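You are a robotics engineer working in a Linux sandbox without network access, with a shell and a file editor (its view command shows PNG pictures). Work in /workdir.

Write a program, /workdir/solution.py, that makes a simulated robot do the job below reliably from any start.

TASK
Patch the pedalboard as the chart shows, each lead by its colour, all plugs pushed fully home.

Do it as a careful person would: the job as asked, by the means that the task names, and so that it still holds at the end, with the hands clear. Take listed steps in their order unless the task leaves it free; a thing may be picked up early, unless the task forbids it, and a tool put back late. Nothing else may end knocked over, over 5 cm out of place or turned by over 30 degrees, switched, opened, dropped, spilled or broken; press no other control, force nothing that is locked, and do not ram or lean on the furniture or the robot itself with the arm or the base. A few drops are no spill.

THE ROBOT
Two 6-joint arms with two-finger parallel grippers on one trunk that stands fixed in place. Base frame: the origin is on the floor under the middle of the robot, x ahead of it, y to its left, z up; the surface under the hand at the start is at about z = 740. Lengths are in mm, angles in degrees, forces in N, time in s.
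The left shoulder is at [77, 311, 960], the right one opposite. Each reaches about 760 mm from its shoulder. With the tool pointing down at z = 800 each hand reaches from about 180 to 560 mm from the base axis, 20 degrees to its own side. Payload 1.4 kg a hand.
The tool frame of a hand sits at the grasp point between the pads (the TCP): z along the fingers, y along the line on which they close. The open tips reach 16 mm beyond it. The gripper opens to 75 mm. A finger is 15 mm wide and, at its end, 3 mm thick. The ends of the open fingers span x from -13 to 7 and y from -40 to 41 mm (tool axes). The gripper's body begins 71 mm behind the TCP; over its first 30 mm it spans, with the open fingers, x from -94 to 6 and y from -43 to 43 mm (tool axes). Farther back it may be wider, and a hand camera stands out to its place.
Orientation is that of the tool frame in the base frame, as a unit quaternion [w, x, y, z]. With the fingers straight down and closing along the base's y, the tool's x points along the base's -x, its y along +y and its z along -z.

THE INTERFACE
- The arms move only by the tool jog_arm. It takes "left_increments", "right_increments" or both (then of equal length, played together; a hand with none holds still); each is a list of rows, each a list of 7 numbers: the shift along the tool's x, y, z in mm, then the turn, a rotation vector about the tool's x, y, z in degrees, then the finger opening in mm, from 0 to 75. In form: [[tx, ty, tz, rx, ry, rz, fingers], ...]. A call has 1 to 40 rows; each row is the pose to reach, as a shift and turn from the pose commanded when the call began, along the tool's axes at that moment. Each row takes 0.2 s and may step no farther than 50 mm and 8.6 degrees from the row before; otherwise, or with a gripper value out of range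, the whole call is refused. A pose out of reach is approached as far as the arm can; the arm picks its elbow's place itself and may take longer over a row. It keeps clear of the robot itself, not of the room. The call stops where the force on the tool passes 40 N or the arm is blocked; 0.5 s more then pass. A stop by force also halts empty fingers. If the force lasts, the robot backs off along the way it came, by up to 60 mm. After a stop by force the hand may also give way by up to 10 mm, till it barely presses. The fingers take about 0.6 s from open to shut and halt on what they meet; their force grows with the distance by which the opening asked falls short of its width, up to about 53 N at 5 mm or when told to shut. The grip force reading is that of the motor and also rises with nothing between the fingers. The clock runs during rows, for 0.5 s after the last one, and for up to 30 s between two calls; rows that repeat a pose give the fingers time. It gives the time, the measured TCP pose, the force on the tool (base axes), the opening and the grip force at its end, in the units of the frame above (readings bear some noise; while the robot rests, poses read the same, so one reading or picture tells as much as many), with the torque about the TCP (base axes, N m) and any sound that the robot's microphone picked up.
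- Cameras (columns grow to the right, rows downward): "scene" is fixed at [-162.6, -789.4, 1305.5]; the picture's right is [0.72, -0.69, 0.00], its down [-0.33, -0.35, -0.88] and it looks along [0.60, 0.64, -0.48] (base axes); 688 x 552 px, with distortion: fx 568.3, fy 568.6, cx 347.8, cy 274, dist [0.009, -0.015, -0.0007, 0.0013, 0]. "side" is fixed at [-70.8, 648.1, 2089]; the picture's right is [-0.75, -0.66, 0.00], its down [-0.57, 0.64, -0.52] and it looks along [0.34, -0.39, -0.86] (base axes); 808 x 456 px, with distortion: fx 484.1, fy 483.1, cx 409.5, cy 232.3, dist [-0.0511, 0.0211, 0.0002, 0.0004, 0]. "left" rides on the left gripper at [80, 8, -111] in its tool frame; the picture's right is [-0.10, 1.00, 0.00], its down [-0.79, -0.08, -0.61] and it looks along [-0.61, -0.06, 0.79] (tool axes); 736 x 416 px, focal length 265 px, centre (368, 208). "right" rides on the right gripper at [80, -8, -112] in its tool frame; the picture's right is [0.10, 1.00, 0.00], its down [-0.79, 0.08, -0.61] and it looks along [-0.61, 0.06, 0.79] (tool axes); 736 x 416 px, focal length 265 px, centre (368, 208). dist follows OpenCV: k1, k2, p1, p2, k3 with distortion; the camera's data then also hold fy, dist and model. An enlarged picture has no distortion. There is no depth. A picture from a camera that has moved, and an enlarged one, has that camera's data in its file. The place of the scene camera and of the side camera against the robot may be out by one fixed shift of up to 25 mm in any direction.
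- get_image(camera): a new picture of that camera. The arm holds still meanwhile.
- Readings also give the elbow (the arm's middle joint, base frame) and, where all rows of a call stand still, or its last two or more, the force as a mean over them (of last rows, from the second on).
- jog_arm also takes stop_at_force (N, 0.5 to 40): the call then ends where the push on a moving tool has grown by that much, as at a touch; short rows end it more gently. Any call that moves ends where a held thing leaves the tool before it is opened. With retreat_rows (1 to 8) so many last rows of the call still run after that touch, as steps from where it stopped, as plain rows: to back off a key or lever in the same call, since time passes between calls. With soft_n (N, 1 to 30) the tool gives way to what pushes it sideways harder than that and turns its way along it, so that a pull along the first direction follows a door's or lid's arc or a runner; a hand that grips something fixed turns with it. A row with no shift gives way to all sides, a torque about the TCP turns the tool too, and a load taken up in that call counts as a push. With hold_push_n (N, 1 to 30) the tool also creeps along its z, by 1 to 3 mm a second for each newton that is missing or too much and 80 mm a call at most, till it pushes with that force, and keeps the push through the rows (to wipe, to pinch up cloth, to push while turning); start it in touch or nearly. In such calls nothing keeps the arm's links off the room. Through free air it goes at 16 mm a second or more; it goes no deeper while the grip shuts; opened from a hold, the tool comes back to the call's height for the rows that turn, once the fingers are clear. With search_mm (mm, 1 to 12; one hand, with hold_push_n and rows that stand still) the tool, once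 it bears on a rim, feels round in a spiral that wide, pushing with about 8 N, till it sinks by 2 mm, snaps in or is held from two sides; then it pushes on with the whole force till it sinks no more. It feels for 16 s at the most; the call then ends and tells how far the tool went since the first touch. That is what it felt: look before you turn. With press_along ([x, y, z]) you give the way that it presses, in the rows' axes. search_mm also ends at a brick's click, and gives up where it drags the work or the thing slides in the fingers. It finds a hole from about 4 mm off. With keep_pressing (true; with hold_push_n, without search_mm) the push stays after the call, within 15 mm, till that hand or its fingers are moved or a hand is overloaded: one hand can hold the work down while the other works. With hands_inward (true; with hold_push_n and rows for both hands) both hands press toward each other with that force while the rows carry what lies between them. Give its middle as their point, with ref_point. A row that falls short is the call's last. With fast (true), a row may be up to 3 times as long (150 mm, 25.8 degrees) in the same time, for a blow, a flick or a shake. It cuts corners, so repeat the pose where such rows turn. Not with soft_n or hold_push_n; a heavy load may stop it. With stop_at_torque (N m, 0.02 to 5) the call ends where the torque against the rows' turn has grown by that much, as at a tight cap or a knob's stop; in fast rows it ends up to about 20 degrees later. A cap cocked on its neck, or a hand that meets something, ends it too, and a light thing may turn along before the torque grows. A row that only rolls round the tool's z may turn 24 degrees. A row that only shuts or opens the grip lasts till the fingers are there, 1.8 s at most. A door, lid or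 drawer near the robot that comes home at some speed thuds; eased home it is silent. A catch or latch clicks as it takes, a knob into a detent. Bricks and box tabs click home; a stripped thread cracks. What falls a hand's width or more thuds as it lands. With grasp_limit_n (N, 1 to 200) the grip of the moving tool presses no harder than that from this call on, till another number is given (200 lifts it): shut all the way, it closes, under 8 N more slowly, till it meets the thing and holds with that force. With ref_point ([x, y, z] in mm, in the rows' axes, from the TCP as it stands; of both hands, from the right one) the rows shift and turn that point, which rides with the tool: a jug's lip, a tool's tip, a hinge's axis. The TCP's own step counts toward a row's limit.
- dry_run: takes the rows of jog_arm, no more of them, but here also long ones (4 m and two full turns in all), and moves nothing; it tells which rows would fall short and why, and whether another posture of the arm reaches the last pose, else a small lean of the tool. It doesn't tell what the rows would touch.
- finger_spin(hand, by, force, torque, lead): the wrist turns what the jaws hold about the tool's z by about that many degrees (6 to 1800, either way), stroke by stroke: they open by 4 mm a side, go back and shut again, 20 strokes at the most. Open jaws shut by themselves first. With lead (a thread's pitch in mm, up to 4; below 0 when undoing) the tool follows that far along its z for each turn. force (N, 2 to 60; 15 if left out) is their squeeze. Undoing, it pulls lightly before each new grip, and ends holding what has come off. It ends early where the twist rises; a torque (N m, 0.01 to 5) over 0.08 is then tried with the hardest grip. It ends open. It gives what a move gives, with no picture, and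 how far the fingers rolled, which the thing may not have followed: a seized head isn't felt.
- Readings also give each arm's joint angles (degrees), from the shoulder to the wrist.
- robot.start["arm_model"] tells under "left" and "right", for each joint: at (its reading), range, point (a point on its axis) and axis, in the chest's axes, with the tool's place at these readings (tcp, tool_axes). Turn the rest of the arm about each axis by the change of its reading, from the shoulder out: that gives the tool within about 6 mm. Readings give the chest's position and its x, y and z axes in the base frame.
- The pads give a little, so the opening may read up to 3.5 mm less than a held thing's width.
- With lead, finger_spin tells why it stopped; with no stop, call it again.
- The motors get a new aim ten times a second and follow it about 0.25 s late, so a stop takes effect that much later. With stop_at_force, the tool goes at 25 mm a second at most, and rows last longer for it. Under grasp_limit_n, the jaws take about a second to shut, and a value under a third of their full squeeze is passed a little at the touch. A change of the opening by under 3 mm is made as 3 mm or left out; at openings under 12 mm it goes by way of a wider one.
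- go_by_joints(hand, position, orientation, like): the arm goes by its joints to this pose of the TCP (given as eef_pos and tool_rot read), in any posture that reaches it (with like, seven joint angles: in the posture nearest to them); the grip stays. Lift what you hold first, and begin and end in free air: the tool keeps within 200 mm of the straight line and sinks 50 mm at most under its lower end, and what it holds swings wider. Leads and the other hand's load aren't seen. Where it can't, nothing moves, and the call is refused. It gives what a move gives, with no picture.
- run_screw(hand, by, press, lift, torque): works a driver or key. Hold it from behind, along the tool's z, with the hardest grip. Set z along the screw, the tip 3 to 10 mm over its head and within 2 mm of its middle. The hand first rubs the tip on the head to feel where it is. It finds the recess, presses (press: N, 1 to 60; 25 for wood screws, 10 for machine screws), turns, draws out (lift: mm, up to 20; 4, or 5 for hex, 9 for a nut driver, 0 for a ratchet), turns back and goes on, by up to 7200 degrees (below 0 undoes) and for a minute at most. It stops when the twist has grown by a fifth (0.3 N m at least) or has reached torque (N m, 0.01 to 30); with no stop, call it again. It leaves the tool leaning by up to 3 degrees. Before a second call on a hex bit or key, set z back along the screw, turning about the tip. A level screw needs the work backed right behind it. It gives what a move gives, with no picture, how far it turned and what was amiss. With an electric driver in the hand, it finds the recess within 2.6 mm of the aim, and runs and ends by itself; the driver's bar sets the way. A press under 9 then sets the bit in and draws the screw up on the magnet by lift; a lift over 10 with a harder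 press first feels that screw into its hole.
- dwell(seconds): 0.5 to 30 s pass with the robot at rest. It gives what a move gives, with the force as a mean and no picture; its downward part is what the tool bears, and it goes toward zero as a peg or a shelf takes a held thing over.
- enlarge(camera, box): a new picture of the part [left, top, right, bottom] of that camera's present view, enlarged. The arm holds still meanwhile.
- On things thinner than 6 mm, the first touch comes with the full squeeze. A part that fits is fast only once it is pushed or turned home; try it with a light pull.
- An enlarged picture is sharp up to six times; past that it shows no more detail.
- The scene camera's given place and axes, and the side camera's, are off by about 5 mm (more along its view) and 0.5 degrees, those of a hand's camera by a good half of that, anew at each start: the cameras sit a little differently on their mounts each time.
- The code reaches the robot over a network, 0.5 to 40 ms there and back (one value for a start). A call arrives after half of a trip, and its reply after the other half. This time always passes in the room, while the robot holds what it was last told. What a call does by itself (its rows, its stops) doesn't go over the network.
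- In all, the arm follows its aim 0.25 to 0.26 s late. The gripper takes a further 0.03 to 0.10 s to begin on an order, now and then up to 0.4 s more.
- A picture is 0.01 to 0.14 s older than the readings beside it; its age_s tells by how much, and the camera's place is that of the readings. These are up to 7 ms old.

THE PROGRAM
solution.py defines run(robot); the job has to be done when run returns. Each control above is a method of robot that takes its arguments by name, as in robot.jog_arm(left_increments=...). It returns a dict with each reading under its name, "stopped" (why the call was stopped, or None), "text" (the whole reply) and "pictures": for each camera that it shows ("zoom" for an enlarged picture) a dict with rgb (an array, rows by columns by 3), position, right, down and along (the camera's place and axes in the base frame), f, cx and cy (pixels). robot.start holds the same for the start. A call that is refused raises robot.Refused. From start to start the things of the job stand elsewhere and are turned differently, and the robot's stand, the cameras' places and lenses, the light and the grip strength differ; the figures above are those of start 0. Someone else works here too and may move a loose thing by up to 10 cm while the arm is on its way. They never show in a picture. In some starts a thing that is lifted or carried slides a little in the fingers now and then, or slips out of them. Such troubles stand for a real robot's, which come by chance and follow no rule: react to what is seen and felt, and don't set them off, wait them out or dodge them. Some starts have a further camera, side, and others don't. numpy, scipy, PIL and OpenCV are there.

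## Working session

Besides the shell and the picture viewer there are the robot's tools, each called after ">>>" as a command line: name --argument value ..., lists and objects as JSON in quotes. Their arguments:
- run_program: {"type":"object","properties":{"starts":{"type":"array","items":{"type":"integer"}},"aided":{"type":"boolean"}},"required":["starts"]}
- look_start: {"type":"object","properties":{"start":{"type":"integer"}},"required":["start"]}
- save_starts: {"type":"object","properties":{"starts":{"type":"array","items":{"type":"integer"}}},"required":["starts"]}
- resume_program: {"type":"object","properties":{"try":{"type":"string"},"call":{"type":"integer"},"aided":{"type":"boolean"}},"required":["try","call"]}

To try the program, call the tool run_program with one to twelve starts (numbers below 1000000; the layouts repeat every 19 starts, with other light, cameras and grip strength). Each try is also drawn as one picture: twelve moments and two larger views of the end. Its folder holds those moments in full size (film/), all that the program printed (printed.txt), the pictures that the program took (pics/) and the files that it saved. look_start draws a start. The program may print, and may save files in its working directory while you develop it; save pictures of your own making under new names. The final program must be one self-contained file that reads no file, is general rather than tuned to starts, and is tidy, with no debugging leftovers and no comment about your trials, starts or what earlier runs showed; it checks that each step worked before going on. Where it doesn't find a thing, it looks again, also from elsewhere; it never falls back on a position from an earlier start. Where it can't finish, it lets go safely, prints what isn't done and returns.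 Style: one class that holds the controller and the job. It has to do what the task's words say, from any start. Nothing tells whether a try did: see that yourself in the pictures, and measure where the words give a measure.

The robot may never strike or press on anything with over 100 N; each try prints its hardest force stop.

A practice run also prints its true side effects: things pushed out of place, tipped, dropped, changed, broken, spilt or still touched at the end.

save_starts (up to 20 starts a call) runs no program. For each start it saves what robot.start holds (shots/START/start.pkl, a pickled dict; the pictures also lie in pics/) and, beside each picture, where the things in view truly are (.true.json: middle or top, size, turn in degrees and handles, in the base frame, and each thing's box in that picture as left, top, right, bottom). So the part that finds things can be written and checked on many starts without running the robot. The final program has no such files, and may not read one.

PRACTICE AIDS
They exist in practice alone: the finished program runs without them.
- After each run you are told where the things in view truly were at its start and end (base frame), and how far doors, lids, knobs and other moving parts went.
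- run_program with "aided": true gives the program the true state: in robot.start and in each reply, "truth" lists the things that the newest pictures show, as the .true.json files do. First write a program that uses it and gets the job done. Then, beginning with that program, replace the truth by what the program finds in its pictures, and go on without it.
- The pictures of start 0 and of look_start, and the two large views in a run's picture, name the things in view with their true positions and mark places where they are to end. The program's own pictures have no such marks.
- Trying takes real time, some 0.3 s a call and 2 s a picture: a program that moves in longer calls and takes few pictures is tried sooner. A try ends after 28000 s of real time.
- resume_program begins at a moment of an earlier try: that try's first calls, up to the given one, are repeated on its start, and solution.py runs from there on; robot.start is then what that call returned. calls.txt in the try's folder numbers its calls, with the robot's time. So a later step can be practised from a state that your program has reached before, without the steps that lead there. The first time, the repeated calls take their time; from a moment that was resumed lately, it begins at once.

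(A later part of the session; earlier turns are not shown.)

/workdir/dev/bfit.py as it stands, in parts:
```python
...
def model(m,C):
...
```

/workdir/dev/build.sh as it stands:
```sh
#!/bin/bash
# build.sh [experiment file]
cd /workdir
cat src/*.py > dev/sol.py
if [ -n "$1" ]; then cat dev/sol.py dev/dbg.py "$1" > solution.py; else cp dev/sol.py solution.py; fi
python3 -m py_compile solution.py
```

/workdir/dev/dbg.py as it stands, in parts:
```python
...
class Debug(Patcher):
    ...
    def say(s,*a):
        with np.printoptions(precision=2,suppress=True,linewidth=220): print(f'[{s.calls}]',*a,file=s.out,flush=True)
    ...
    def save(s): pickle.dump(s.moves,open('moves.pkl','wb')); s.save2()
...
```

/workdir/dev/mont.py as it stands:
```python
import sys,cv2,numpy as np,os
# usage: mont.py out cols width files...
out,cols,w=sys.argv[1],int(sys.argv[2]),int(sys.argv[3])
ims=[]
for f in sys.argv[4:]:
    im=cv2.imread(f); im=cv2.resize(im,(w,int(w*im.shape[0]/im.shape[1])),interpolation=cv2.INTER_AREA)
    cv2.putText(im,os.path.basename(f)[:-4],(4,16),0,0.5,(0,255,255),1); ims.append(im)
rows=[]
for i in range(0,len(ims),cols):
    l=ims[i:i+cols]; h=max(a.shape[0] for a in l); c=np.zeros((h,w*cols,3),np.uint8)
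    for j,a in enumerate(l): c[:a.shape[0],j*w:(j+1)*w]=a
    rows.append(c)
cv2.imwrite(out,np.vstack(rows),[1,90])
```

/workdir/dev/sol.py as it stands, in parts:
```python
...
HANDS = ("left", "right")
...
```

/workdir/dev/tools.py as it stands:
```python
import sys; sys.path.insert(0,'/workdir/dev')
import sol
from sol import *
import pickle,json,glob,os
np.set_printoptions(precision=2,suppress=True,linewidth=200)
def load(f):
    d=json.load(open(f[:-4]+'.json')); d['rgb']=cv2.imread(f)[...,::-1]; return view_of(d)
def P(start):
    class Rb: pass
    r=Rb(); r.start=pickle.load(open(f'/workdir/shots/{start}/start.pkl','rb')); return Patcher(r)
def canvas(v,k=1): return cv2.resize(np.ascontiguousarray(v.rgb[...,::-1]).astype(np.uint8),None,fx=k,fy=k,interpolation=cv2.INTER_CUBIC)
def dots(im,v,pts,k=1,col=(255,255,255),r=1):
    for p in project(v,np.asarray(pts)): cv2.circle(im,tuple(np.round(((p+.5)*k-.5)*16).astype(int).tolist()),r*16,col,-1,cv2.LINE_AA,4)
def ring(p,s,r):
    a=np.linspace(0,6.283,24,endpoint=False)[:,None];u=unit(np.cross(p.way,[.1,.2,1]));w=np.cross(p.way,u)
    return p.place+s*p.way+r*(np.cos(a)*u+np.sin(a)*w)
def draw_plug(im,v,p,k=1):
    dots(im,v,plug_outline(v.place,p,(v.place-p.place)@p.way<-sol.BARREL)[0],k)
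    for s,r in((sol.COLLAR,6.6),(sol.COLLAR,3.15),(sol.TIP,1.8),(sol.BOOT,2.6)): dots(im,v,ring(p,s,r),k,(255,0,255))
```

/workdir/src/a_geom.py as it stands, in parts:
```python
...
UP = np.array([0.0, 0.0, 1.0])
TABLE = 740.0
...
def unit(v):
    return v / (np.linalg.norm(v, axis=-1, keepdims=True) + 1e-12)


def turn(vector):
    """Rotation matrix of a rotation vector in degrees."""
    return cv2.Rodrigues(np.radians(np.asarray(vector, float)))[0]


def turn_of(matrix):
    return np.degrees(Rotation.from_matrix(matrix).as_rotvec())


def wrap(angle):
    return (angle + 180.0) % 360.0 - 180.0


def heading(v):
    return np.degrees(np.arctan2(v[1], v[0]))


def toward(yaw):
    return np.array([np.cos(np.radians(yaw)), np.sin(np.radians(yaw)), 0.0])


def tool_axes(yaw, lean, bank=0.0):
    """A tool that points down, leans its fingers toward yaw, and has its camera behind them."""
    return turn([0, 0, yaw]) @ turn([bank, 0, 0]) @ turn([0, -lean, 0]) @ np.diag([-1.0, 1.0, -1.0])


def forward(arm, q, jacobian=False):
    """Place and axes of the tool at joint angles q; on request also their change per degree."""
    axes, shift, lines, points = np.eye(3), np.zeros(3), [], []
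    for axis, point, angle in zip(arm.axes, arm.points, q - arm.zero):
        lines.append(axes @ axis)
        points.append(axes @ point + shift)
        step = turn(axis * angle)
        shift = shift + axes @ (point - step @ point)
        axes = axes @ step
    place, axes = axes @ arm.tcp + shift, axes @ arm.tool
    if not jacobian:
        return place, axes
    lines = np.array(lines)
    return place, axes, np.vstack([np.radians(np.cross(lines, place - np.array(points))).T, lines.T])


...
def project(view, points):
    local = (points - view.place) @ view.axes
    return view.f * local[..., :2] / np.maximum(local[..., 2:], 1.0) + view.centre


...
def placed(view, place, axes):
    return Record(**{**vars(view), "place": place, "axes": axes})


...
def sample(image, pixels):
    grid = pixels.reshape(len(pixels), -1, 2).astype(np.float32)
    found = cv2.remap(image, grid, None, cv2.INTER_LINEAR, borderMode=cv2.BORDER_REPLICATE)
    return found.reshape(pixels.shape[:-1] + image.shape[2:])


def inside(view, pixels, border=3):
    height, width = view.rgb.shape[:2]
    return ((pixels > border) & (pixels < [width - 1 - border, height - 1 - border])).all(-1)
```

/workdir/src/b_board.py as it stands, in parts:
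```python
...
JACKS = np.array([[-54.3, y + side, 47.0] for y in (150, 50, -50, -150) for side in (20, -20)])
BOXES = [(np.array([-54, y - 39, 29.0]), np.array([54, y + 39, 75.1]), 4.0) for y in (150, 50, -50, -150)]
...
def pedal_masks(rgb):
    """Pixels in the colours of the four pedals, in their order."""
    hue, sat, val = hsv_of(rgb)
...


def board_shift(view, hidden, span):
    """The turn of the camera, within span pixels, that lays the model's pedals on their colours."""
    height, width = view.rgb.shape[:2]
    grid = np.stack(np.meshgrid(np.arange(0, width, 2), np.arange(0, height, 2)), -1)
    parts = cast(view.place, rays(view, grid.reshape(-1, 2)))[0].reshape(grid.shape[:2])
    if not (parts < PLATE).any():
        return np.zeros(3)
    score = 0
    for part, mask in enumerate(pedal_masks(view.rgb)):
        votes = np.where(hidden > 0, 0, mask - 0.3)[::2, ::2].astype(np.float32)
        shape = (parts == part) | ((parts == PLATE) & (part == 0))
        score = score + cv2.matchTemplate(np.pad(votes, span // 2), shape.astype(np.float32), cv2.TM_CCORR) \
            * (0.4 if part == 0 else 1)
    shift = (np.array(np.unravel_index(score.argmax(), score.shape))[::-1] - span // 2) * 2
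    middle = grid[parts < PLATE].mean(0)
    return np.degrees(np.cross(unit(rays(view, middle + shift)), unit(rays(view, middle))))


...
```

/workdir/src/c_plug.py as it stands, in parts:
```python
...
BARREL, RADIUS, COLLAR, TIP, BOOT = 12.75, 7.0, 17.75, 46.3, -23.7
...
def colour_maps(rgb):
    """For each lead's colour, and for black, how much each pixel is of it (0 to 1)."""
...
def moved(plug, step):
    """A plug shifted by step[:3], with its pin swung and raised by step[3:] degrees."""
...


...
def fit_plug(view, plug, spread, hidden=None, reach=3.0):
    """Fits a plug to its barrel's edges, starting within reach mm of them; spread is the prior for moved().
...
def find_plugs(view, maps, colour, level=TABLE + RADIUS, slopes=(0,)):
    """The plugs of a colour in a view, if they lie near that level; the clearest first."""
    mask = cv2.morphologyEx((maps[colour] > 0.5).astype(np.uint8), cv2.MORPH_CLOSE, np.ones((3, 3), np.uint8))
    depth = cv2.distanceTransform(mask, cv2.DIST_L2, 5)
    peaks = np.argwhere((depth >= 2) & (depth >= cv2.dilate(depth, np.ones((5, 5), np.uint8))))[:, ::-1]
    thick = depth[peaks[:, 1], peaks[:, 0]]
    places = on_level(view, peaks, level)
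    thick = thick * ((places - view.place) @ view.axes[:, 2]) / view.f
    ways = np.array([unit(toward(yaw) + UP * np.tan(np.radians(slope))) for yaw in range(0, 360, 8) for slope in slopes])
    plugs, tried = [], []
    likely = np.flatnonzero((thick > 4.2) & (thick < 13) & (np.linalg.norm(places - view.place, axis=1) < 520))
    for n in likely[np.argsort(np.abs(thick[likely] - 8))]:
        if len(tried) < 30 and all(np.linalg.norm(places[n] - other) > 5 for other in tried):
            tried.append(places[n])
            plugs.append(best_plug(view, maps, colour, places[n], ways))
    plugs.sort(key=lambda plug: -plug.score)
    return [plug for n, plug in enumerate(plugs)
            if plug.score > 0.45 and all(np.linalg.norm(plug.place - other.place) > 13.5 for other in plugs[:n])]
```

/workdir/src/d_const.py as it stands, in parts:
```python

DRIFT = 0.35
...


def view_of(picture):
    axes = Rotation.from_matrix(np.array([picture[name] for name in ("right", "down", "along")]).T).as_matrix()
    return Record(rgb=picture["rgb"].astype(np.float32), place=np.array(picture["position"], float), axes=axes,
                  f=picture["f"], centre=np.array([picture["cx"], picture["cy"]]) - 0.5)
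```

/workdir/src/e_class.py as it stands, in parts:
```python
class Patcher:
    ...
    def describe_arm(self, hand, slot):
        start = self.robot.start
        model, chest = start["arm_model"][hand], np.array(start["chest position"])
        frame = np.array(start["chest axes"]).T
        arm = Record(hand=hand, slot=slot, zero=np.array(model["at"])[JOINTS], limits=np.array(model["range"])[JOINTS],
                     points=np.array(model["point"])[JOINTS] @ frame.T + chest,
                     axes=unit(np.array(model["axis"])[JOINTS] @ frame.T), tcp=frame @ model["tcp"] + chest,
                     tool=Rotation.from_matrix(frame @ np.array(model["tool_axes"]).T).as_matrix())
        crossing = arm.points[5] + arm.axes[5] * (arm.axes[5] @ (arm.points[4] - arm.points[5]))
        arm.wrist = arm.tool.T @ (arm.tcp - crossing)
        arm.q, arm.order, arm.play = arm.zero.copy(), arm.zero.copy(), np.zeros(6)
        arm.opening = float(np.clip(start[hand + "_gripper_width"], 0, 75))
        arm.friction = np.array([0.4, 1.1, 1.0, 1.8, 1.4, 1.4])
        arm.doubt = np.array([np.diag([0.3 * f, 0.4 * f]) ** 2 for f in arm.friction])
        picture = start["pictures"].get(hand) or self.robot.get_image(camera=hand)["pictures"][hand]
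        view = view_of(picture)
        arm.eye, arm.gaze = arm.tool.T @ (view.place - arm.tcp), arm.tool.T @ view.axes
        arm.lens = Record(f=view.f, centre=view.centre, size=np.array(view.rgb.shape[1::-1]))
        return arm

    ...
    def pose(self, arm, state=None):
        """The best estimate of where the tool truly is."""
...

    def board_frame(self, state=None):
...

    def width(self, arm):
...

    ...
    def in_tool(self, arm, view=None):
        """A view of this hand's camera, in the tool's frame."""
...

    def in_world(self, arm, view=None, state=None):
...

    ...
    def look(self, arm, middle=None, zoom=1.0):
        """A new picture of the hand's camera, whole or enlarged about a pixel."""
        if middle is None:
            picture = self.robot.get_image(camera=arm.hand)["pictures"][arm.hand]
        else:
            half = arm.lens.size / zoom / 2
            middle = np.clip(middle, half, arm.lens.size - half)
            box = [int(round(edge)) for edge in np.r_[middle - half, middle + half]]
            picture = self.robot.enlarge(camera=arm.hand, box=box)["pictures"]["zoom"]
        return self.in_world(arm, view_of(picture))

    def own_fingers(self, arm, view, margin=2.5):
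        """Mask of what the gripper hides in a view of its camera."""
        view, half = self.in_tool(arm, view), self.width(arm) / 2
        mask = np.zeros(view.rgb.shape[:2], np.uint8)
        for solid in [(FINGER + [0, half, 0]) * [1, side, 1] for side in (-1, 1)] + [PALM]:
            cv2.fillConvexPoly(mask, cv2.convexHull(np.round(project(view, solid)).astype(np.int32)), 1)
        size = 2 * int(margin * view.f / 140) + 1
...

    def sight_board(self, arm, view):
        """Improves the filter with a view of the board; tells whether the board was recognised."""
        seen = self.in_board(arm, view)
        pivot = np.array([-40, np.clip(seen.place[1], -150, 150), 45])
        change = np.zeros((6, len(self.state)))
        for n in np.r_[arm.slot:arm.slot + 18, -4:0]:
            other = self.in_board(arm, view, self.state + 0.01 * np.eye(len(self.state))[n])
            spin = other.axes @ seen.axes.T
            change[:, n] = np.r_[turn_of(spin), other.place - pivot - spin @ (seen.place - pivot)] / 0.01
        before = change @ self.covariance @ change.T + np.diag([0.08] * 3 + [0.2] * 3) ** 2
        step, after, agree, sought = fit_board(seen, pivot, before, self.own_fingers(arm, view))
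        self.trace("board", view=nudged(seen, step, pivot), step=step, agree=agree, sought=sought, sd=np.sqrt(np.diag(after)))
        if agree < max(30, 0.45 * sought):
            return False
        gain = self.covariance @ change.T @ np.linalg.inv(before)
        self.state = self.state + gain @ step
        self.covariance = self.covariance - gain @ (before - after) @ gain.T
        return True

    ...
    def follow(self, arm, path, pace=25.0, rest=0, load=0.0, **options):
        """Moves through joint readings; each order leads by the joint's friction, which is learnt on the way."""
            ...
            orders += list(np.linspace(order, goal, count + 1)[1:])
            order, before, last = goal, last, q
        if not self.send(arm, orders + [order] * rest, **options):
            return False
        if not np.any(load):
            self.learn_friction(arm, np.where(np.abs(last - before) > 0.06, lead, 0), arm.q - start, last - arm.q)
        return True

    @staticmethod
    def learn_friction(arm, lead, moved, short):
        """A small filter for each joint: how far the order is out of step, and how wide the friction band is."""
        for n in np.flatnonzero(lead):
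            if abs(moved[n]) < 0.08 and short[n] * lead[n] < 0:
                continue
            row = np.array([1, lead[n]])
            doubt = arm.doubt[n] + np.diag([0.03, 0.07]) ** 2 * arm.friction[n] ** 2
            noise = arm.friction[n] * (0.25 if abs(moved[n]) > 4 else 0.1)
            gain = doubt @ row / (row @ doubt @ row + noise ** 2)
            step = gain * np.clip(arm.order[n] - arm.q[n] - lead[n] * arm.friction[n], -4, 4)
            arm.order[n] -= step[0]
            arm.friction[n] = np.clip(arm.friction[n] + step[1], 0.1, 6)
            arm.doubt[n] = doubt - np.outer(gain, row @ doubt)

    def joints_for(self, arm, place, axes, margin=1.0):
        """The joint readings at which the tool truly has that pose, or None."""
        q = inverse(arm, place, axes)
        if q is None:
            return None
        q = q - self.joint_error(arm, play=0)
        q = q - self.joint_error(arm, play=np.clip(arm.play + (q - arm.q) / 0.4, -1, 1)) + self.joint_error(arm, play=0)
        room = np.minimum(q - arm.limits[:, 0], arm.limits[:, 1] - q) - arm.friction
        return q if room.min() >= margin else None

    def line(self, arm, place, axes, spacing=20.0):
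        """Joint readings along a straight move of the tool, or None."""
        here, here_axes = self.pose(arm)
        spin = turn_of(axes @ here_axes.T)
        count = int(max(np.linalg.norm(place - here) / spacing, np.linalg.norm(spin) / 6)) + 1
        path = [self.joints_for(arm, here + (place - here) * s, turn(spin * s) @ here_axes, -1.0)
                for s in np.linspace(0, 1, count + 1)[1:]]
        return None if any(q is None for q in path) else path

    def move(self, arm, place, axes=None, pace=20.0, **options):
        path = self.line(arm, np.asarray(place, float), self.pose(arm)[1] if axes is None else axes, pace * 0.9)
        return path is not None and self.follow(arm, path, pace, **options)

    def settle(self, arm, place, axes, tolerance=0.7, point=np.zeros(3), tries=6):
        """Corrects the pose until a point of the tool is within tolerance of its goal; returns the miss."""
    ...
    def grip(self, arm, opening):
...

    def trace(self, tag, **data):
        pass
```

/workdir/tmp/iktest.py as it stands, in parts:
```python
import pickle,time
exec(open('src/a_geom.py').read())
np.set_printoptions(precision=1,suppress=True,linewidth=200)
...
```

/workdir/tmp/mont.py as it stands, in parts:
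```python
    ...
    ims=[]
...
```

```bash
cd /workdir && python3 - <<'E'
s=open('src/c_plug.py').read()
s=s.replace('plug.score > 0.45','plug.score > 0.58')
open('src/c_plug.py','w').write(s)

s=open('src/b_board.py').read()
s=s.replace('''def board_shift(''','''def guess_board(view, hidden):
    """The x, y and yaw at which the pedals' tops best cover their colours, and how well (0 to 1)."""
    poses = np.stack(np.meshgrid(np.arange(300, 660, 10), np.arange(-300, 301, 10), np.arange(-45, 46, 5)), -1).reshape(-1, 3)
    cos, sin = np.cos(np.radians(poses[:, 2:])), np.sin(np.radians(poses[:, 2:]))
    score = 0
    for (low, high, _), mask in zip(BOXES, pedal_masks(view.rgb)):
        top = [(x, y, high[2], 1) for x in (-48, 0, 46) for y in (low[1] + 6, high[1] - 6)]
        x, y, z, weight = np.array(top + [(-54, low[1] + 39, z, 1) for z in (36, 52)]
                                   + [(-58, low[1] + 39, 18, -1), (70, low[1] + 39, high[2], -1)]).T
        at = project(view, np.stack(np.broadcast_arrays(poses[:, :1] + x * cos - y * sin, poses[:, 1:2] + x * sin + y * cos,
                                                        z + TABLE), -1))
        votes = cv2.blur(np.where(hidden > 0, 0, mask).astype(np.float32), (3, 3))
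        score = score + (sample(votes, at) * inside(view, at)) @ weight * (0.3 if low[1] > 100 else 1)
    return poses[score.argmax()], score.max() / 26.4


def board_shift(''')
open('src/b_board.py','w').write(s)

s=open('src/d_const.py').read()
s=s.replace('''def view_of''','''STIFFNESS = np.radians([80, 80, 80, 11, 10, 10])  # N m per degree


def fingertip(view, guess):
    """The pixel of a dark fingertip near a guess, or None where it does not stand out."""
    scale = view.f / 145
    size = int(9 * scale)
    left, top = np.maximum(np.round(guess - size).astype(int), 0)
    patch = cv2.GaussianBlur(view.rgb[top:top + 2 * size, left:left + 2 * size].max(2), (0, 0), 0.8)
    behind, dark = np.median(patch[:size // 2]), np.percentile(patch[-size // 3:], 8)
    count, labels = cv2.connectedComponents((patch < (behind + dark) / 2).astype(np.uint8))
    if count < 2 or behind < 1.4 * dark + 15:
        return None
    finger = labels == 1 + np.bincount(labels[-1], minlength=count)[1:].argmax()
    row = np.argmax(finger.sum(1) > 1.6 * scale)
    across = np.flatnonzero(finger[min(int(row + 1.5 * scale), len(finger) - 1)])
    if row == 0 or not 2.5 < len(across) / scale < 7.5:
        return None
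    return np.array([left + across.mean(), top + row - 0.5])


def view_of''')
open('src/d_const.py','w').write(s)

s=open('src/e_class.py').read()
s=s.replace('''        model, chest = start["arm_model"][hand], np.array(start["chest position"])
        frame = np.array(start["chest axes"]).T
''','''        model, frame = start["arm_model"][hand], np.array(start["chest axes"]).T
        chest = start[hand + "_eef_pos"] - frame @ model["tcp"]
''')
s=s.replace('''        arm.lens = Record(''','''        arm.held, arm.centred = None, False
        arm.lens = Record(''')
a=s.index('    def line('); b=s.index('    def move(')
s=s[:a]+'''    @staticmethod
    def bearing(arm, place):
        return heading(place - arm.points[0])

    def line(self, arm, place, axes, spacing=20.0, start=None):
        """Joint readings along a straight move of the tool that turns the way the wrist allows, or None."""
        here, here_axes = start or self.pose(arm)
        first, last = self.bearing(arm, here), self.bearing(arm, place)
        swing = wrap(yaw_of(axes) - last) - wrap(yaw_of(here_axes) - first) + wrap(last - first)
        rest = turn_of(turn(-swing * UP) @ axes @ here_axes.T)
        count = int(max(np.linalg.norm(place - here) / spacing, (abs(swing) + np.linalg.norm(rest)) / 6)) + 1
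        path = [self.joints_for(arm, here + (place - here) * s, turn(swing * s * UP) @ turn(rest * s) @ here_axes, -1.0)
                for s in np.linspace(0, 1, count + 1)[1:]]
        return None if any(q is None for q in path) else path

'''+s[b:]
s=s.replace('''    def sight_board(self, arm, view):''','''    def centre_camera(self, arm):
        """Finds the camera's true place on its mount from the two open fingertips."""
        tips = np.array([[6, side * (self.width(arm) / 2 + 2.1), 16] for side in (-1, 1)])
        view = self.in_tool(arm, self.look(arm, project(self.in_tool(arm), tips).mean(0), 3))
        pixels = [fingertip(view, guess) for guess in project(view, tips)]
        if any(pixel is None for pixel in pixels):
            return
        fit = least_squares(lambda x: (project(placed(view, view.place + x, view.axes), tips) - pixels).ravel(), np.zeros(3))
        self.trace("centre", shift=fit.x, miss=np.abs(fit.fun).max())
        if np.abs(fit.fun).max() < 3 and np.linalg.norm(fit.x) < 11:
            arm.eye, arm.centred = arm.eye + fit.x, True

    def sight_board(self, arm, view):''')
s=s.replace('''        return self.in_world(arm, view_of(picture))
''','''        return self.in_world(arm, view_of(picture))

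    def look_at(self, arm, place, span):
        """An enlarged picture that shows about span mm from top to bottom round a place."""
        camera = self.in_world(arm)
        zoom = arm.lens.size[1] * ((place - camera.place) @ camera.axes[:, 2]) / camera.f / span
        return self.look(arm, project(camera, place), np.clip(zoom, 1.2, 6))
''')
s=s.replace('''
    def trace(self, tag, **data):
        pass
''','')
open('src/e_class.py','w').write(s)
s=open('src/a_geom.py').read()
s=s.replace('''def forward(''','''def yaw_of(axes):
    return heading(axes[:, 1]) - 90


def slope_of(way):
    return np.degrees(np.arcsin(np.clip(way[2], -1, 1)))


def forward(''')
open('src/a_geom.py','w').write(s)
E
cat > src/f_job.py <<'E'

    def travel(self, arm, place, axes, height=TABLE + 135):
        """Goes up, over and down to a pose."""
        here, here_axes = self.pose(arm)
        place, path, start = np.asarray(place, float), [], (here, here_axes)
        for stop in ((np.r_[here[:2], max(here[2], height)], here_axes), (np.r_[place[:2], max(place[2], height)], axes),
                     (place, axes)):
            leg = self.line(arm, *stop, 30, start)
            if leg is None:
                self.trace("no way", start=start[0], stop=stop[0])
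                return False
            path, start = path + leg, stop
        return self.follow(arm, path, 35)

    # ------------------------------------------------------------ plugs in the hand

    @staticmethod
    def grasp_pose(plug, sense, pitch):
        """The tool's pose that holds a barrel with the pin away from the camera (sense 1) or toward it (-1)."""
        axes = tool_axes(heading(sense * plug.way), pitch + slope_of(sense * plug.way))
        hold = np.array([0.08 * pitch - 0.5, 0, 9.7 + 0.07 * pitch])
        return plug.place - (4.0 if sense > 0 else 0.0) * plug.way - axes @ hold, axes

    def examine(self, arm, plug, doubt):
        """Looks closely at a loose plug that lies within doubt mm of where it was thought to be; or None."""
        view = self.look_at(arm, plug.place, 60 + 2 * doubt)
        maps = colour_maps(view.rgb)
        slopes = np.clip(slope_of(plug.way) + np.array([-12, 0, 12]), -80, 80)
        found = [other for other in find_plugs(view, maps, plug.colour, plug.place[2], slopes)
                 if np.linalg.norm(other.place - plug.place) < doubt + 10]
        if not found:
            self.trace("examine", found=None)
            return None
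        found = min(found, key=lambda other: np.linalg.norm(other.place - plug.place))
        hidden = self.own_fingers(arm, view, 0.5)
        found = max((fit_plug(view, moved(found, np.r_[(found.place - view.place) * depth, 0, 0]), [8, 8, 5, 10, 10], hidden)
                     for depth in (0, -0.06, 0.06)), key=lambda other: other.share)
        self.trace("examine", place=found.place, yaw=heading(found.way), slope=slope_of(found.way), score=found.score,
                   share=found.share, sd=found.spread, view=view, plug=found)
        return found if found.share > 0.4 else None

    def pick(self, arm, plug, sense, pitch, opening=30):
        """Takes a loose plug by its barrel; tells whether it is in the hand."""
        place, axes = self.grasp_pose(plug, sense, pitch)
        self.grip(arm, 50)
        if not self.travel(arm, place + 55 * UP, axes):
            return False
        for height, doubt in ((24, 22), (0, 8)):
            plug = self.examine(arm, plug, doubt)
            if plug is None:
                return False
            place, axes = self.grasp_pose(plug, sense, pitch)
            arm.opening = float(opening)
            if not self.move(arm, place + (height + 1) * UP, axes, pace=10):
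                return False
            self.settle(arm, place + height * UP, axes, 1.2 if height else 0.8, tries=3)
        plug = self.examine(arm, plug, 4) or plug
        place, axes = self.grasp_pose(plug, sense, pitch)
        self.settle(arm, place, axes, 1.0, tries=2)
        self.grip(arm, 0)
        place, axes = self.pose(arm)
        arm.held = Record(**{**vars(plug), "place": (plug.place - place) @ axes * [1, 0, 1],
                             "way": unit(plug.way @ axes * [1, 0, 1]), "up": UP @ axes, "sense": sense})
        self.trace("picked", w=self.width(arm), F=self.force(arm), place=arm.held.place, way=arm.held.way)
        return 11 < self.width(arm) < 15.5

    def check_hold(self, arm):
        """Measures how the plug sits in the fingers; tells whether it is still there."""
        if not 11 < self.width(arm) < 15.5:
            return False
        place, axes = self.pose(arm)
        view = self.in_tool(arm, self.look_at(arm, place + axes @ (arm.held.place + 8 * arm.held.way), 50))
        starts = [moved(arm.held, np.r_[slide * arm.held.way, 0, tilt]) for slide, tilt in
                  ((0, 0), (5, 0), (-5, 0), (0, 10), (0, -10))]
        best = None
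        for start in starts:
            fit = fit_plug(view, start, [5, 0.5, 5, 0.7, 10], reach=2.5)
            best = fit if best is None or fit.share > best.share else best
            if best.share > 0.75:
                break
        self.trace("hold", place=best.place, way=best.way, pitch=np.degrees(np.arctan2(best.way[2], -best.way[0])),
                   share=best.share, sd=best.spread, view=view, plug=best)
        if best.share > 0.45:
            arm.held = best
        return best.share > 0.45

    def pose_holding(self, arm, place, way):
        """The tool's pose that gives the held plug this place and way."""
        held, ahead = arm.held, arm.held.sense * way
        mine, aim = arm.held.sense * held.way, unit(np.cross(UP, ahead))
        across = unit(np.array([0, 1, 0]) - mine * mine[1])
        axes = np.array([ahead, aim, np.cross(ahead, aim)]).T @ np.array([mine, across, np.cross(mine, across)])
        return place - axes @ held.place, axes

    def held_plug(self, arm):
        place, axes = self.pose(arm)
        return Record(colour=arm.held.colour, place=place + axes @ arm.held.place, way=axes @ arm.held.way, up=UP)

    def carry(self, arm, place, way, pace=15):
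        return self.move(arm, *self.pose_holding(arm, np.asarray(place, float), way), pace=pace)

    def release(self, arm, opening=26):
        """Opens the fingers and lifts them off the plug."""
        self.grip(arm, opening)
        arm.held = None
        self.move(arm, self.pose(arm)[0] + 55 * UP, pace=10)

    # ------------------------------------------------------------ the jacks

    def before_jack(self, arm, jack, gap):
        """The tool's pose with the pin's tip that far in front of a jack."""
        origin, axes = self.board_frame()
        return self.pose_holding(arm, origin + axes @ (JACKS[jack] - [gap + TIP, 0, 0]), axes[:, 0])

    def tip_offset(self, arm, jack):
        """Where the pin's tip is, from the mouth of a jack, in the board's axes."""
        origin, axes = self.board_frame()
        plug = self.held_plug(arm)
        return (plug.place + TIP * plug.way - origin) @ axes - JACKS[jack]

    def push(self, arm, place, axes, newtons):
        """Orders a pose together with the joints' yield under a push along the held plug."""
        q = self.joints_for(arm, place, axes, -2.0)
        if q is None:
            return False
        jac = forward(arm, q, True)[2]
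        force = newtons * axes @ arm.held.way
        torque = (np.degrees(jac[:3]).T @ force + jac[3:].T @ np.cross(axes @ arm.held.place, force)) / 1000
        return self.follow(arm, [q], pace=12, rest=1, load=torque / STIFFNESS)

    def aim(self, arm, jack):
        """Brings the pin's tip to the mouth of a jack, looking at both on the way."""
        for gap, span in ((28, None), (12, 150), (3, 110)):
            tip = arm.held.place + TIP * arm.held.way
            self.move(arm, *self.before_jack(arm, jack, gap), pace=10)
            self.settle(arm, *self.before_jack(arm, jack, gap), 1.5, tip, 2)
            origin, axes = self.board_frame()
            self.sight_board(arm, self.look(arm) if span is None else self.look_at(arm, origin + axes @ JACKS[jack], span))
            if not self.check_hold(arm):
                return False
            self.trace("aim", gap=gap, off=self.tip_offset(arm, jack))
        self.settle(arm, *self.before_jack(arm, jack, 2.5), 0.5, arm.held.place + TIP * arm.held.way)
        return True

    def trace(self, tag, **data):
        pass
E
cat > tmp/exp.py <<'E'
def run(robot):
    d=Debug(robot)
    try: job(d,robot)
    finally: d.save()
def job(d,robot):
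    L,R=d.arms['left'],d.arms['right']
    def film(tag,col):
        for cam in('scene','side'): d.robot.get_image(camera=cam)
        d.say(tag,[(t['name'][:6],t['centre'],t.get('yaw'),t.get('tilt')) for t in d.truth if t['name']==col+' patch plug'])
    d.travel(R,[280,-480,980],tool_axes(0,5))
    d.travel(L,[420,100,950],tool_axes(0,15))
    v=d.look(L); g,sc=guess_board(v,d.own_fingers(L,v)); d.say('guess',g,sc)
    d.state[-4:]=[g[0],g[1],740,g[2]]; d.sight_board(L,v)
    d.travel(L,[330,250,880],tool_axes(0,5)); d.centre_camera(L)
    for p,yaw,lean in[([380,250,875],-40,25),([380,100,875],20,30)]:
        d.travel(L,p,tool_axes(yaw,lean)); d.sight_board(L,d.look(L))
    d.say(d.state[:6],d.state[-4:])
    def survey(col,p,yaw,lean):
        d.grip(L,75); d.travel(L,p,tool_axes(yaw,lean)); v=d.look(L); f=find_plugs(v,colour_maps(v.rgb),col)
        d.say('found',[(x.place,heading(x.way),x.score) for x in f]); return f
    f=survey('blue',[480,440,890],0,20)
    p=min(f,key=lambda p:p.place[1])
    if not d.pick(L,p,-1,20): return
    d.carry(L,d.held_plug(L).place+35*UP,p.way); d.check_hold(L)
    d.carry(L,[340,400,780],toward(200)); film('c1','blue')
    d.carry(L,[290,330,775],toward(245)); film('c2','blue')
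    d.carry(L,[280,260,755],toward(255)); d.carry(L,[280,255,748],toward(255)); d.release(L); film('laid','blue')
    f=survey('blue',[280,230,875],-90,10)
    p=max(f,key=lambda p:p.place[0])
    if not d.pick(L,p,1,30): return
    d.carry(L,d.held_plug(L).place+40*UP,p.way); d.check_hold(L)
    o,B=d.board_frame(); jack=1
    d.carry(L,o+B@(JACKS[jack]+[-130,20,0]),toward(-45)); film('c3','blue')
    d.carry(L,o+B@(JACKS[jack]+[-100,0,0]),B[:,0]); film('c4','blue')
    if not d.aim(L,jack): return
    def st(tag): d.say(tag,d.tip_offset(L,jack),d.held_plug(L).way@B,'F',d.force(L),L.order-L.q,[l for l in d.reading['text'].split('\n') if 'sound' in l or 'click' in l])
    st('aimed'); d.look_at(L,o+B@JACKS[jack],50)
    for gap in(-2,-6,-12,-20,-28):
        d.move(L,*d.before_jack(L,jack,gap),pace=4); st(gap)
        if d.tip_offset(L,jack)[0]<-gap-6: break
    for n in (4,8,12,16,20,24,28):
        x=d.tip_offset(L,jack)[0]
        d.push(L,*d.before_jack(L,jack,-min(x+3,29)),n); st(f'push{n}')
    d.look_at(L,o+B@JACKS[jack],60); d.check_hold(L); film('pushed','blue')
    d.push(L,*d.before_jack(L,jack,-d.tip_offset(L,jack)[0]),0.01); st('relax')
    d.release(L); d.look(L); d.look_at(L,o+B@JACKS[jack],80); film('done','blue')
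E
dev/build.sh tmp/exp.py
```

```text
(no output)
```

>>> run_program --starts '[4]' --aided true

```text
start 4: the program crashed; ended at 7 s after 3 calls; force stops 0; side effects: none; picture: runs/009_start4/film.png
truly, at the start (base frame, mm): red pedal lead middle [510.0, 527.0, 743.0]; red patch plug middle [400.0, 544.0, 747.0], turned -88.0 degrees; red patch plug middle [402.0, 502.0, 747.0], turned -88.0 degrees; yellow pedal lead middle [537.0, -414.0, 743.0]; yellow patch plug middle [428.0, -434.0, 747.0], turned -69.0 degrees; yellow patch plug middle [443.0, -473.0, 747.0], turned -69.0 degrees; green pedal lead middle [617.0, -590.0, 743.0]; green patch plug middle [519.0, -536.0, 747.0], turned -108.0 degrees; green patch plug middle [507.0, -576.0, 747.0], turned -108.0 degrees; blue pedal lead middle [631.0, 428.0, 743.0]; blue patch plug middle [526.0, 463.0, 747.0], turned -98.0 degrees; blue patch plug middle [520.0, 422.0, 747.0], turned -98.0 degrees; pedalboard middle [530.0, -45.0, 789.0], turned -105.0 degrees; patching work board middle [516.0, -41.0, 751.0], turned -105.0 degrees
truly, at the end (base frame, mm): red pedal lead middle [510.0, 527.0, 743.0]; red patch plug middle [400.0, 544.0, 747.0], turned -88.0 degrees; red patch plug middle [402.0, 502.0, 747.0], turned -88.0 degrees; yellow pedal lead middle [537.0, -414.0, 743.0]; yellow patch plug middle [428.0, -434.0, 747.0], turned -69.0 degrees; yellow patch plug middle [443.0, -473.0, 747.0], turned -69.0 degrees; green pedal lead middle [617.0, -590.0, 743.0]; green patch plug middle [519.0, -536.0, 747.0], turned -108.0 degrees; green patch plug middle [507.0, -576.0, 747.0], turned -108.0 degrees; blue pedal lead middle [631.0, 428.0, 743.0]; blue patch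 plug middle [526.0, 463.0, 747.0], turned -98.0 degrees; blue patch plug middle [520.0, 422.0, 747.0], turned -98.0 degrees; pedalboard middle [530.0, -45.0, 789.0], turned -105.0 degrees; patching work board middle [516.0, -41.0, 751.0], turned -105.0 degrees
Traceback (most recent call last):
  File "solution.py", line 905, in run
    try: job(d,robot)
         ~~~^^^^^^^^^
  File "solution.py", line 914, in job
    v=d.look(L); g,sc=guess_board(v,d.own_fingers(L,v)); d.say('guess',g,sc)
                      ~~~~~~~~~~~^^^^^^^^^^^^^^^^^^^^^^
  File "solution.py", line 274, in guess_board
    score = score + (sample(votes, at) * inside(view, at)) @ weight * (0.3 if low[1] > 100 else 1)
                     ~~~~~~^^^^^^^^^^^
  File "solution.py", line 120, in sample
    found = cv2.remap(image, grid, None, cv2.INTER_LINEAR, borderMode=cv2.BORDER_REPLICATE)
cv2.error: OpenCV(4.12.0) /io/opencv/modules/imgproc/src/imgwarp.cpp:1713: error: (-215:Assertion failed) dst.cols < SHRT_MAX && dst.rows < SHRT_MAX && src.cols < SHRT_MAX && src.rows < SHRT_MAX in function 'remap'
```

```bash
cd /workdir && sed -i 's/np.arange(300, 660, 10), np.arange(-300, 301, 10), np.arange(-45, 46, 5)/np.arange(320, 640, 10), np.arange(-260, 261, 10), np.arange(-40, 41, 5)/' src/b_board.py && dev/build.sh tmp/exp.py && cat > tmp/a.py <<'E'
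import sys,time; sys.path.insert(0,'dev')
from tools import *
for s in range(19):
  p=P(s)
  T=[t for n in glob.glob(f'shots/{s}/pics/*.true.json') for t in json.load(open(n))['things'] if t['name']=='pedalboard']
  o=[]
  for h in HANDS:
    a=p.arms[h]; v=p.in_world(a,view_of(p.robot.start['pictures'][h])); g,sc=guess_board(v,p.own_fingers(a,v)); o.append((g.tolist(),round(float(sc),2)))
  print(s,(T[0]['centre'][:2],T[0]['yaw']+90) if T else None,o)
E
python3 tmp/a.py
```

```text
0 None [([510, -70, 10], 0.59), ([450, -60, 5], 0.54)]
1 ([525.0, -55.0], 2.0) [([530, -40, 0], 0.64), ([520, -50, 0], 0.39)]
2 ([447.0, -43.0], -15.0) [([460, -20, -10], 0.52), ([420, -60, -10], 0.43)]
3 ([478.0, -53.0], 4.0) [([500, -10, 10], 0.64), ([430, -40, 35], 0.39)]
4 ([530.0, -45.0], -15.0) [([560, -60, -15], 0.73), ([480, -20, 0], 0.34)]
5 None [([440, -50, -10], 0.52), ([410, -30, -5], 0.63)]
6 ([479.0, 48.0], -12.0) [([470, 50, -15], 0.7), ([490, 60, -10], 0.41)]
7 ([513.0, 130.0], -12.0) [([510, 160, -10], 0.47), ([510, 120, -15], 0.52)]
8 None [([400, 90, 10], 0.44), ([470, -70, -5], 0.55)]
9 ([462.0, -53.0], 9.0) [([460, -50, 10], 0.42), ([440, -60, 10], 0.63)]
10 ([451.0, -112.0], 4.0) [([410, -40, 25], 0.38), ([480, -110, 0], 0.57)]
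11 ([430.0, -3.0], -9.0) [([450, 0, -5], 0.48), ([440, 10, -10], 0.53)]
12 ([497.0, -107.0], 11.0) [([490, -110, 10], 0.58), ([490, -120, 15], 0.43)]
13 ([478.0, 54.0], 10.0) [([470, 40, 5], 0.42), ([490, 60, 5], 0.53)]
14 ([517.0, 47.0], 2.0) [([530, 40, 0], 0.35), ([500, 30, 0], 0.62)]
15 None [([500, -150, 0], 0.46), ([530, -170, 0], 0.27)]
16 ([422.0, -27.0], 7.0) [([420, -30, 5], 0.72), ([390, -40, 10], 0.67)]
17 ([459.0, 11.0], 5.0) [([440, 80, 15], 0.51), ([430, 10, 10], 0.45)]
18 None [([500, -90, 10], 0.61), ([380, -30, 10], 0.61)]
```

>>> run_program --starts '[4]' --aided true

```text
start 4: the program ran to its end; ended at 57 s after 44 calls; force stops 0; side effects: none; picture: runs/010_start4/film.png
truly, at the start (base frame, mm): red pedal lead middle [510.0, 527.0, 743.0]; red patch plug middle [400.0, 544.0, 747.0], turned -88.0 degrees; red patch plug middle [402.0, 502.0, 747.0], turned -88.0 degrees; yellow pedal lead middle [537.0, -414.0, 743.0]; yellow patch plug middle [428.0, -434.0, 747.0], turned -69.0 degrees; yellow patch plug middle [443.0, -473.0, 747.0], turned -69.0 degrees; green pedal lead middle [617.0, -590.0, 743.0]; green patch plug middle [519.0, -536.0, 747.0], turned -108.0 degrees; green patch plug middle [507.0, -576.0, 747.0], turned -108.0 degrees; blue pedal lead middle [631.0, 428.0, 743.0]; blue patch plug middle [526.0, 463.0, 747.0], turned -98.0 degrees; blue patch plug middle [520.0, 422.0, 747.0], turned -98.0 degrees; pedalboard middle [530.0, -45.0, 789.0], turned -105.0 degrees; patching work board middle [516.0, -41.0, 751.0], turned -105.0 degrees
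truly, at the end (base frame, mm): red pedal lead middle [507.0, 533.0, 743.0]; red patch plug middle [400.0, 546.0, 747.0], turned -89.0 degrees; red patch plug middle [397.0, 531.0, 747.0], turned -94.0 degrees; yellow pedal lead middle [537.0, -414.0, 743.0]; yellow patch plug middle [428.0, -434.0, 747.0], turned -69.0 degrees; yellow patch plug middle [443.0, -473.0, 747.0], turned -69.0 degrees; green pedal lead middle [617.0, -590.0, 743.0]; green patch plug middle [519.0, -536.0, 747.0], turned -108.0 degrees; green patch plug middle [507.0, -576.0, 747.0], turned -108.0 degrees; blue pedal lead middle [392.0, 333.0, 743.0]; blue patch plug middle [433.0, 492.0, 747.0], turned 164.0 degrees; blue patch plug middle [261.0, 236.0, 747.0], turned -51.0 degrees; pedalboard middle [530.0, -45.0, 789.0], turned -105.0 degrees; patching work board middle [516.0, -41.0, 751.0], turned -105.0 degrees; guitar pickup leaflet middle [449.0, 352.0, 558.0], turned -90.0 degrees
```

```bash
cd /workdir && cat > dev/lg.sh <<'E'
#!/bin/bash
# lg.sh run [pattern]
grep -v '\] look' /workdir/runs/$1/log.txt | grep -E "${2:-.}" | cut -c1-${3:-230}
E
chmod +x dev/lg.sh; dev/lg.sh 010_start4; python3 dev/mont.py tmp/a.jpg 3 660 $(ls runs/010_start4/pics/*.png | grep -v 000_ | grep -v scene | tail -12)
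```

```text
[3] guess [510 -20 -10] 0.4983526695745461
[3] board step=[  1.09  -4.15   2.35 -17.07   6.9    7.1 ] agree=362 sought=391 sd=[0.1  0.25 0.08 0.3  0.21 0.39]
[5] centre shift=[-2.81 -1.92  2.66] miss=1.73
[7] board step=[ 0.39 -1.52  0.47 -5.38 -2.12  6.47] agree=172 sought=213 sd=[0.22 0.27 0.28 0.95 0.58 0.57]
[9] board step=[ 0.22 -0.14 -0.5  -2.37  2.81 -0.48] agree=257 sought=286 sd=[0.1  0.19 0.15 0.38 0.18 0.24]
[9] [-0.46 -0.53  0.96 -4.61  1.72 -2.94] [548.87 -32.54 737.88 -14.33]
[12] found [(array([547.67, 475.26, 747.43]), np.float64(168.0), np.float64(0.8933171480055899)), (array([541.67, 434.16, 747.16]), np.float64(168.0), np.float64(0.8500649423152207))]
[15] examine place=[544.14 433.34 747.54] yaw=172.77 slope=-0.14 score=0.87 share=0.87 sd=[0.94 0.25 1.03 0.38 0.72]
[19] settle tries=3 miss=[-1.01 -0.17 -0.01] spin=[-0.02  0.45  0.07]
[20] examine place=[544.11 433.49 749.94] yaw=172.79 slope=0.14 score=0.84 share=0.83 sd=[0.69 0.13 0.59 0.26 0.46]
[22] settle tries=1 miss=[-0.16 -0.31 -0.33] spin=[0.01 0.   0.06]
[23] examine place=[543.12 432.55 748.87] yaw=172.57 slope=0.2 score=0.76 share=0.92 sd=[0.71 0.14 0.49 0.27 0.41]
[24] settle tries=1 miss=[-0.08  0.97  0.21] spin=[ 0.09 -0.31  0.19]
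[25] picked w=13.0 F=[-1.5 -0.6  3. ] place=[ 0.48  0.   10.43] way=[ 0.94 -0.   -0.33]
[27] hold place=[-3.58 -0.11 15.12] way=[ 0.95 -0.01 -0.31] pitch=-162.0 share=0.67 sd=[0.94 0.09 1.25 0.28 0.55]
[30] c1 [('blue p', [443.0, 495.0, 747.0], -149.0, 90), ('blue p', [317.0, 386.0, 786.0], -71.0, 91)]
[33] c2 [('blue p', [435.0, 492.0, 747.0], -177.0, 90), ('blue p', [272.0, 309.0, 782.0], -28.0, 92)]
[39] laid [('blue p', [433.0, 492.0, 747.0], 164.0, 90), ('blue p', [261.0, 236.0, 747.0], -51.0, 90)]
[43] found [(array([287.17, 252.49, 747.  ]), np.float64(-136.0), np.float64(0.8620108938217163))]
[44] no way start=[277.34 231.46 875.  ] stop=[293.11 258.22 875.  ]
```

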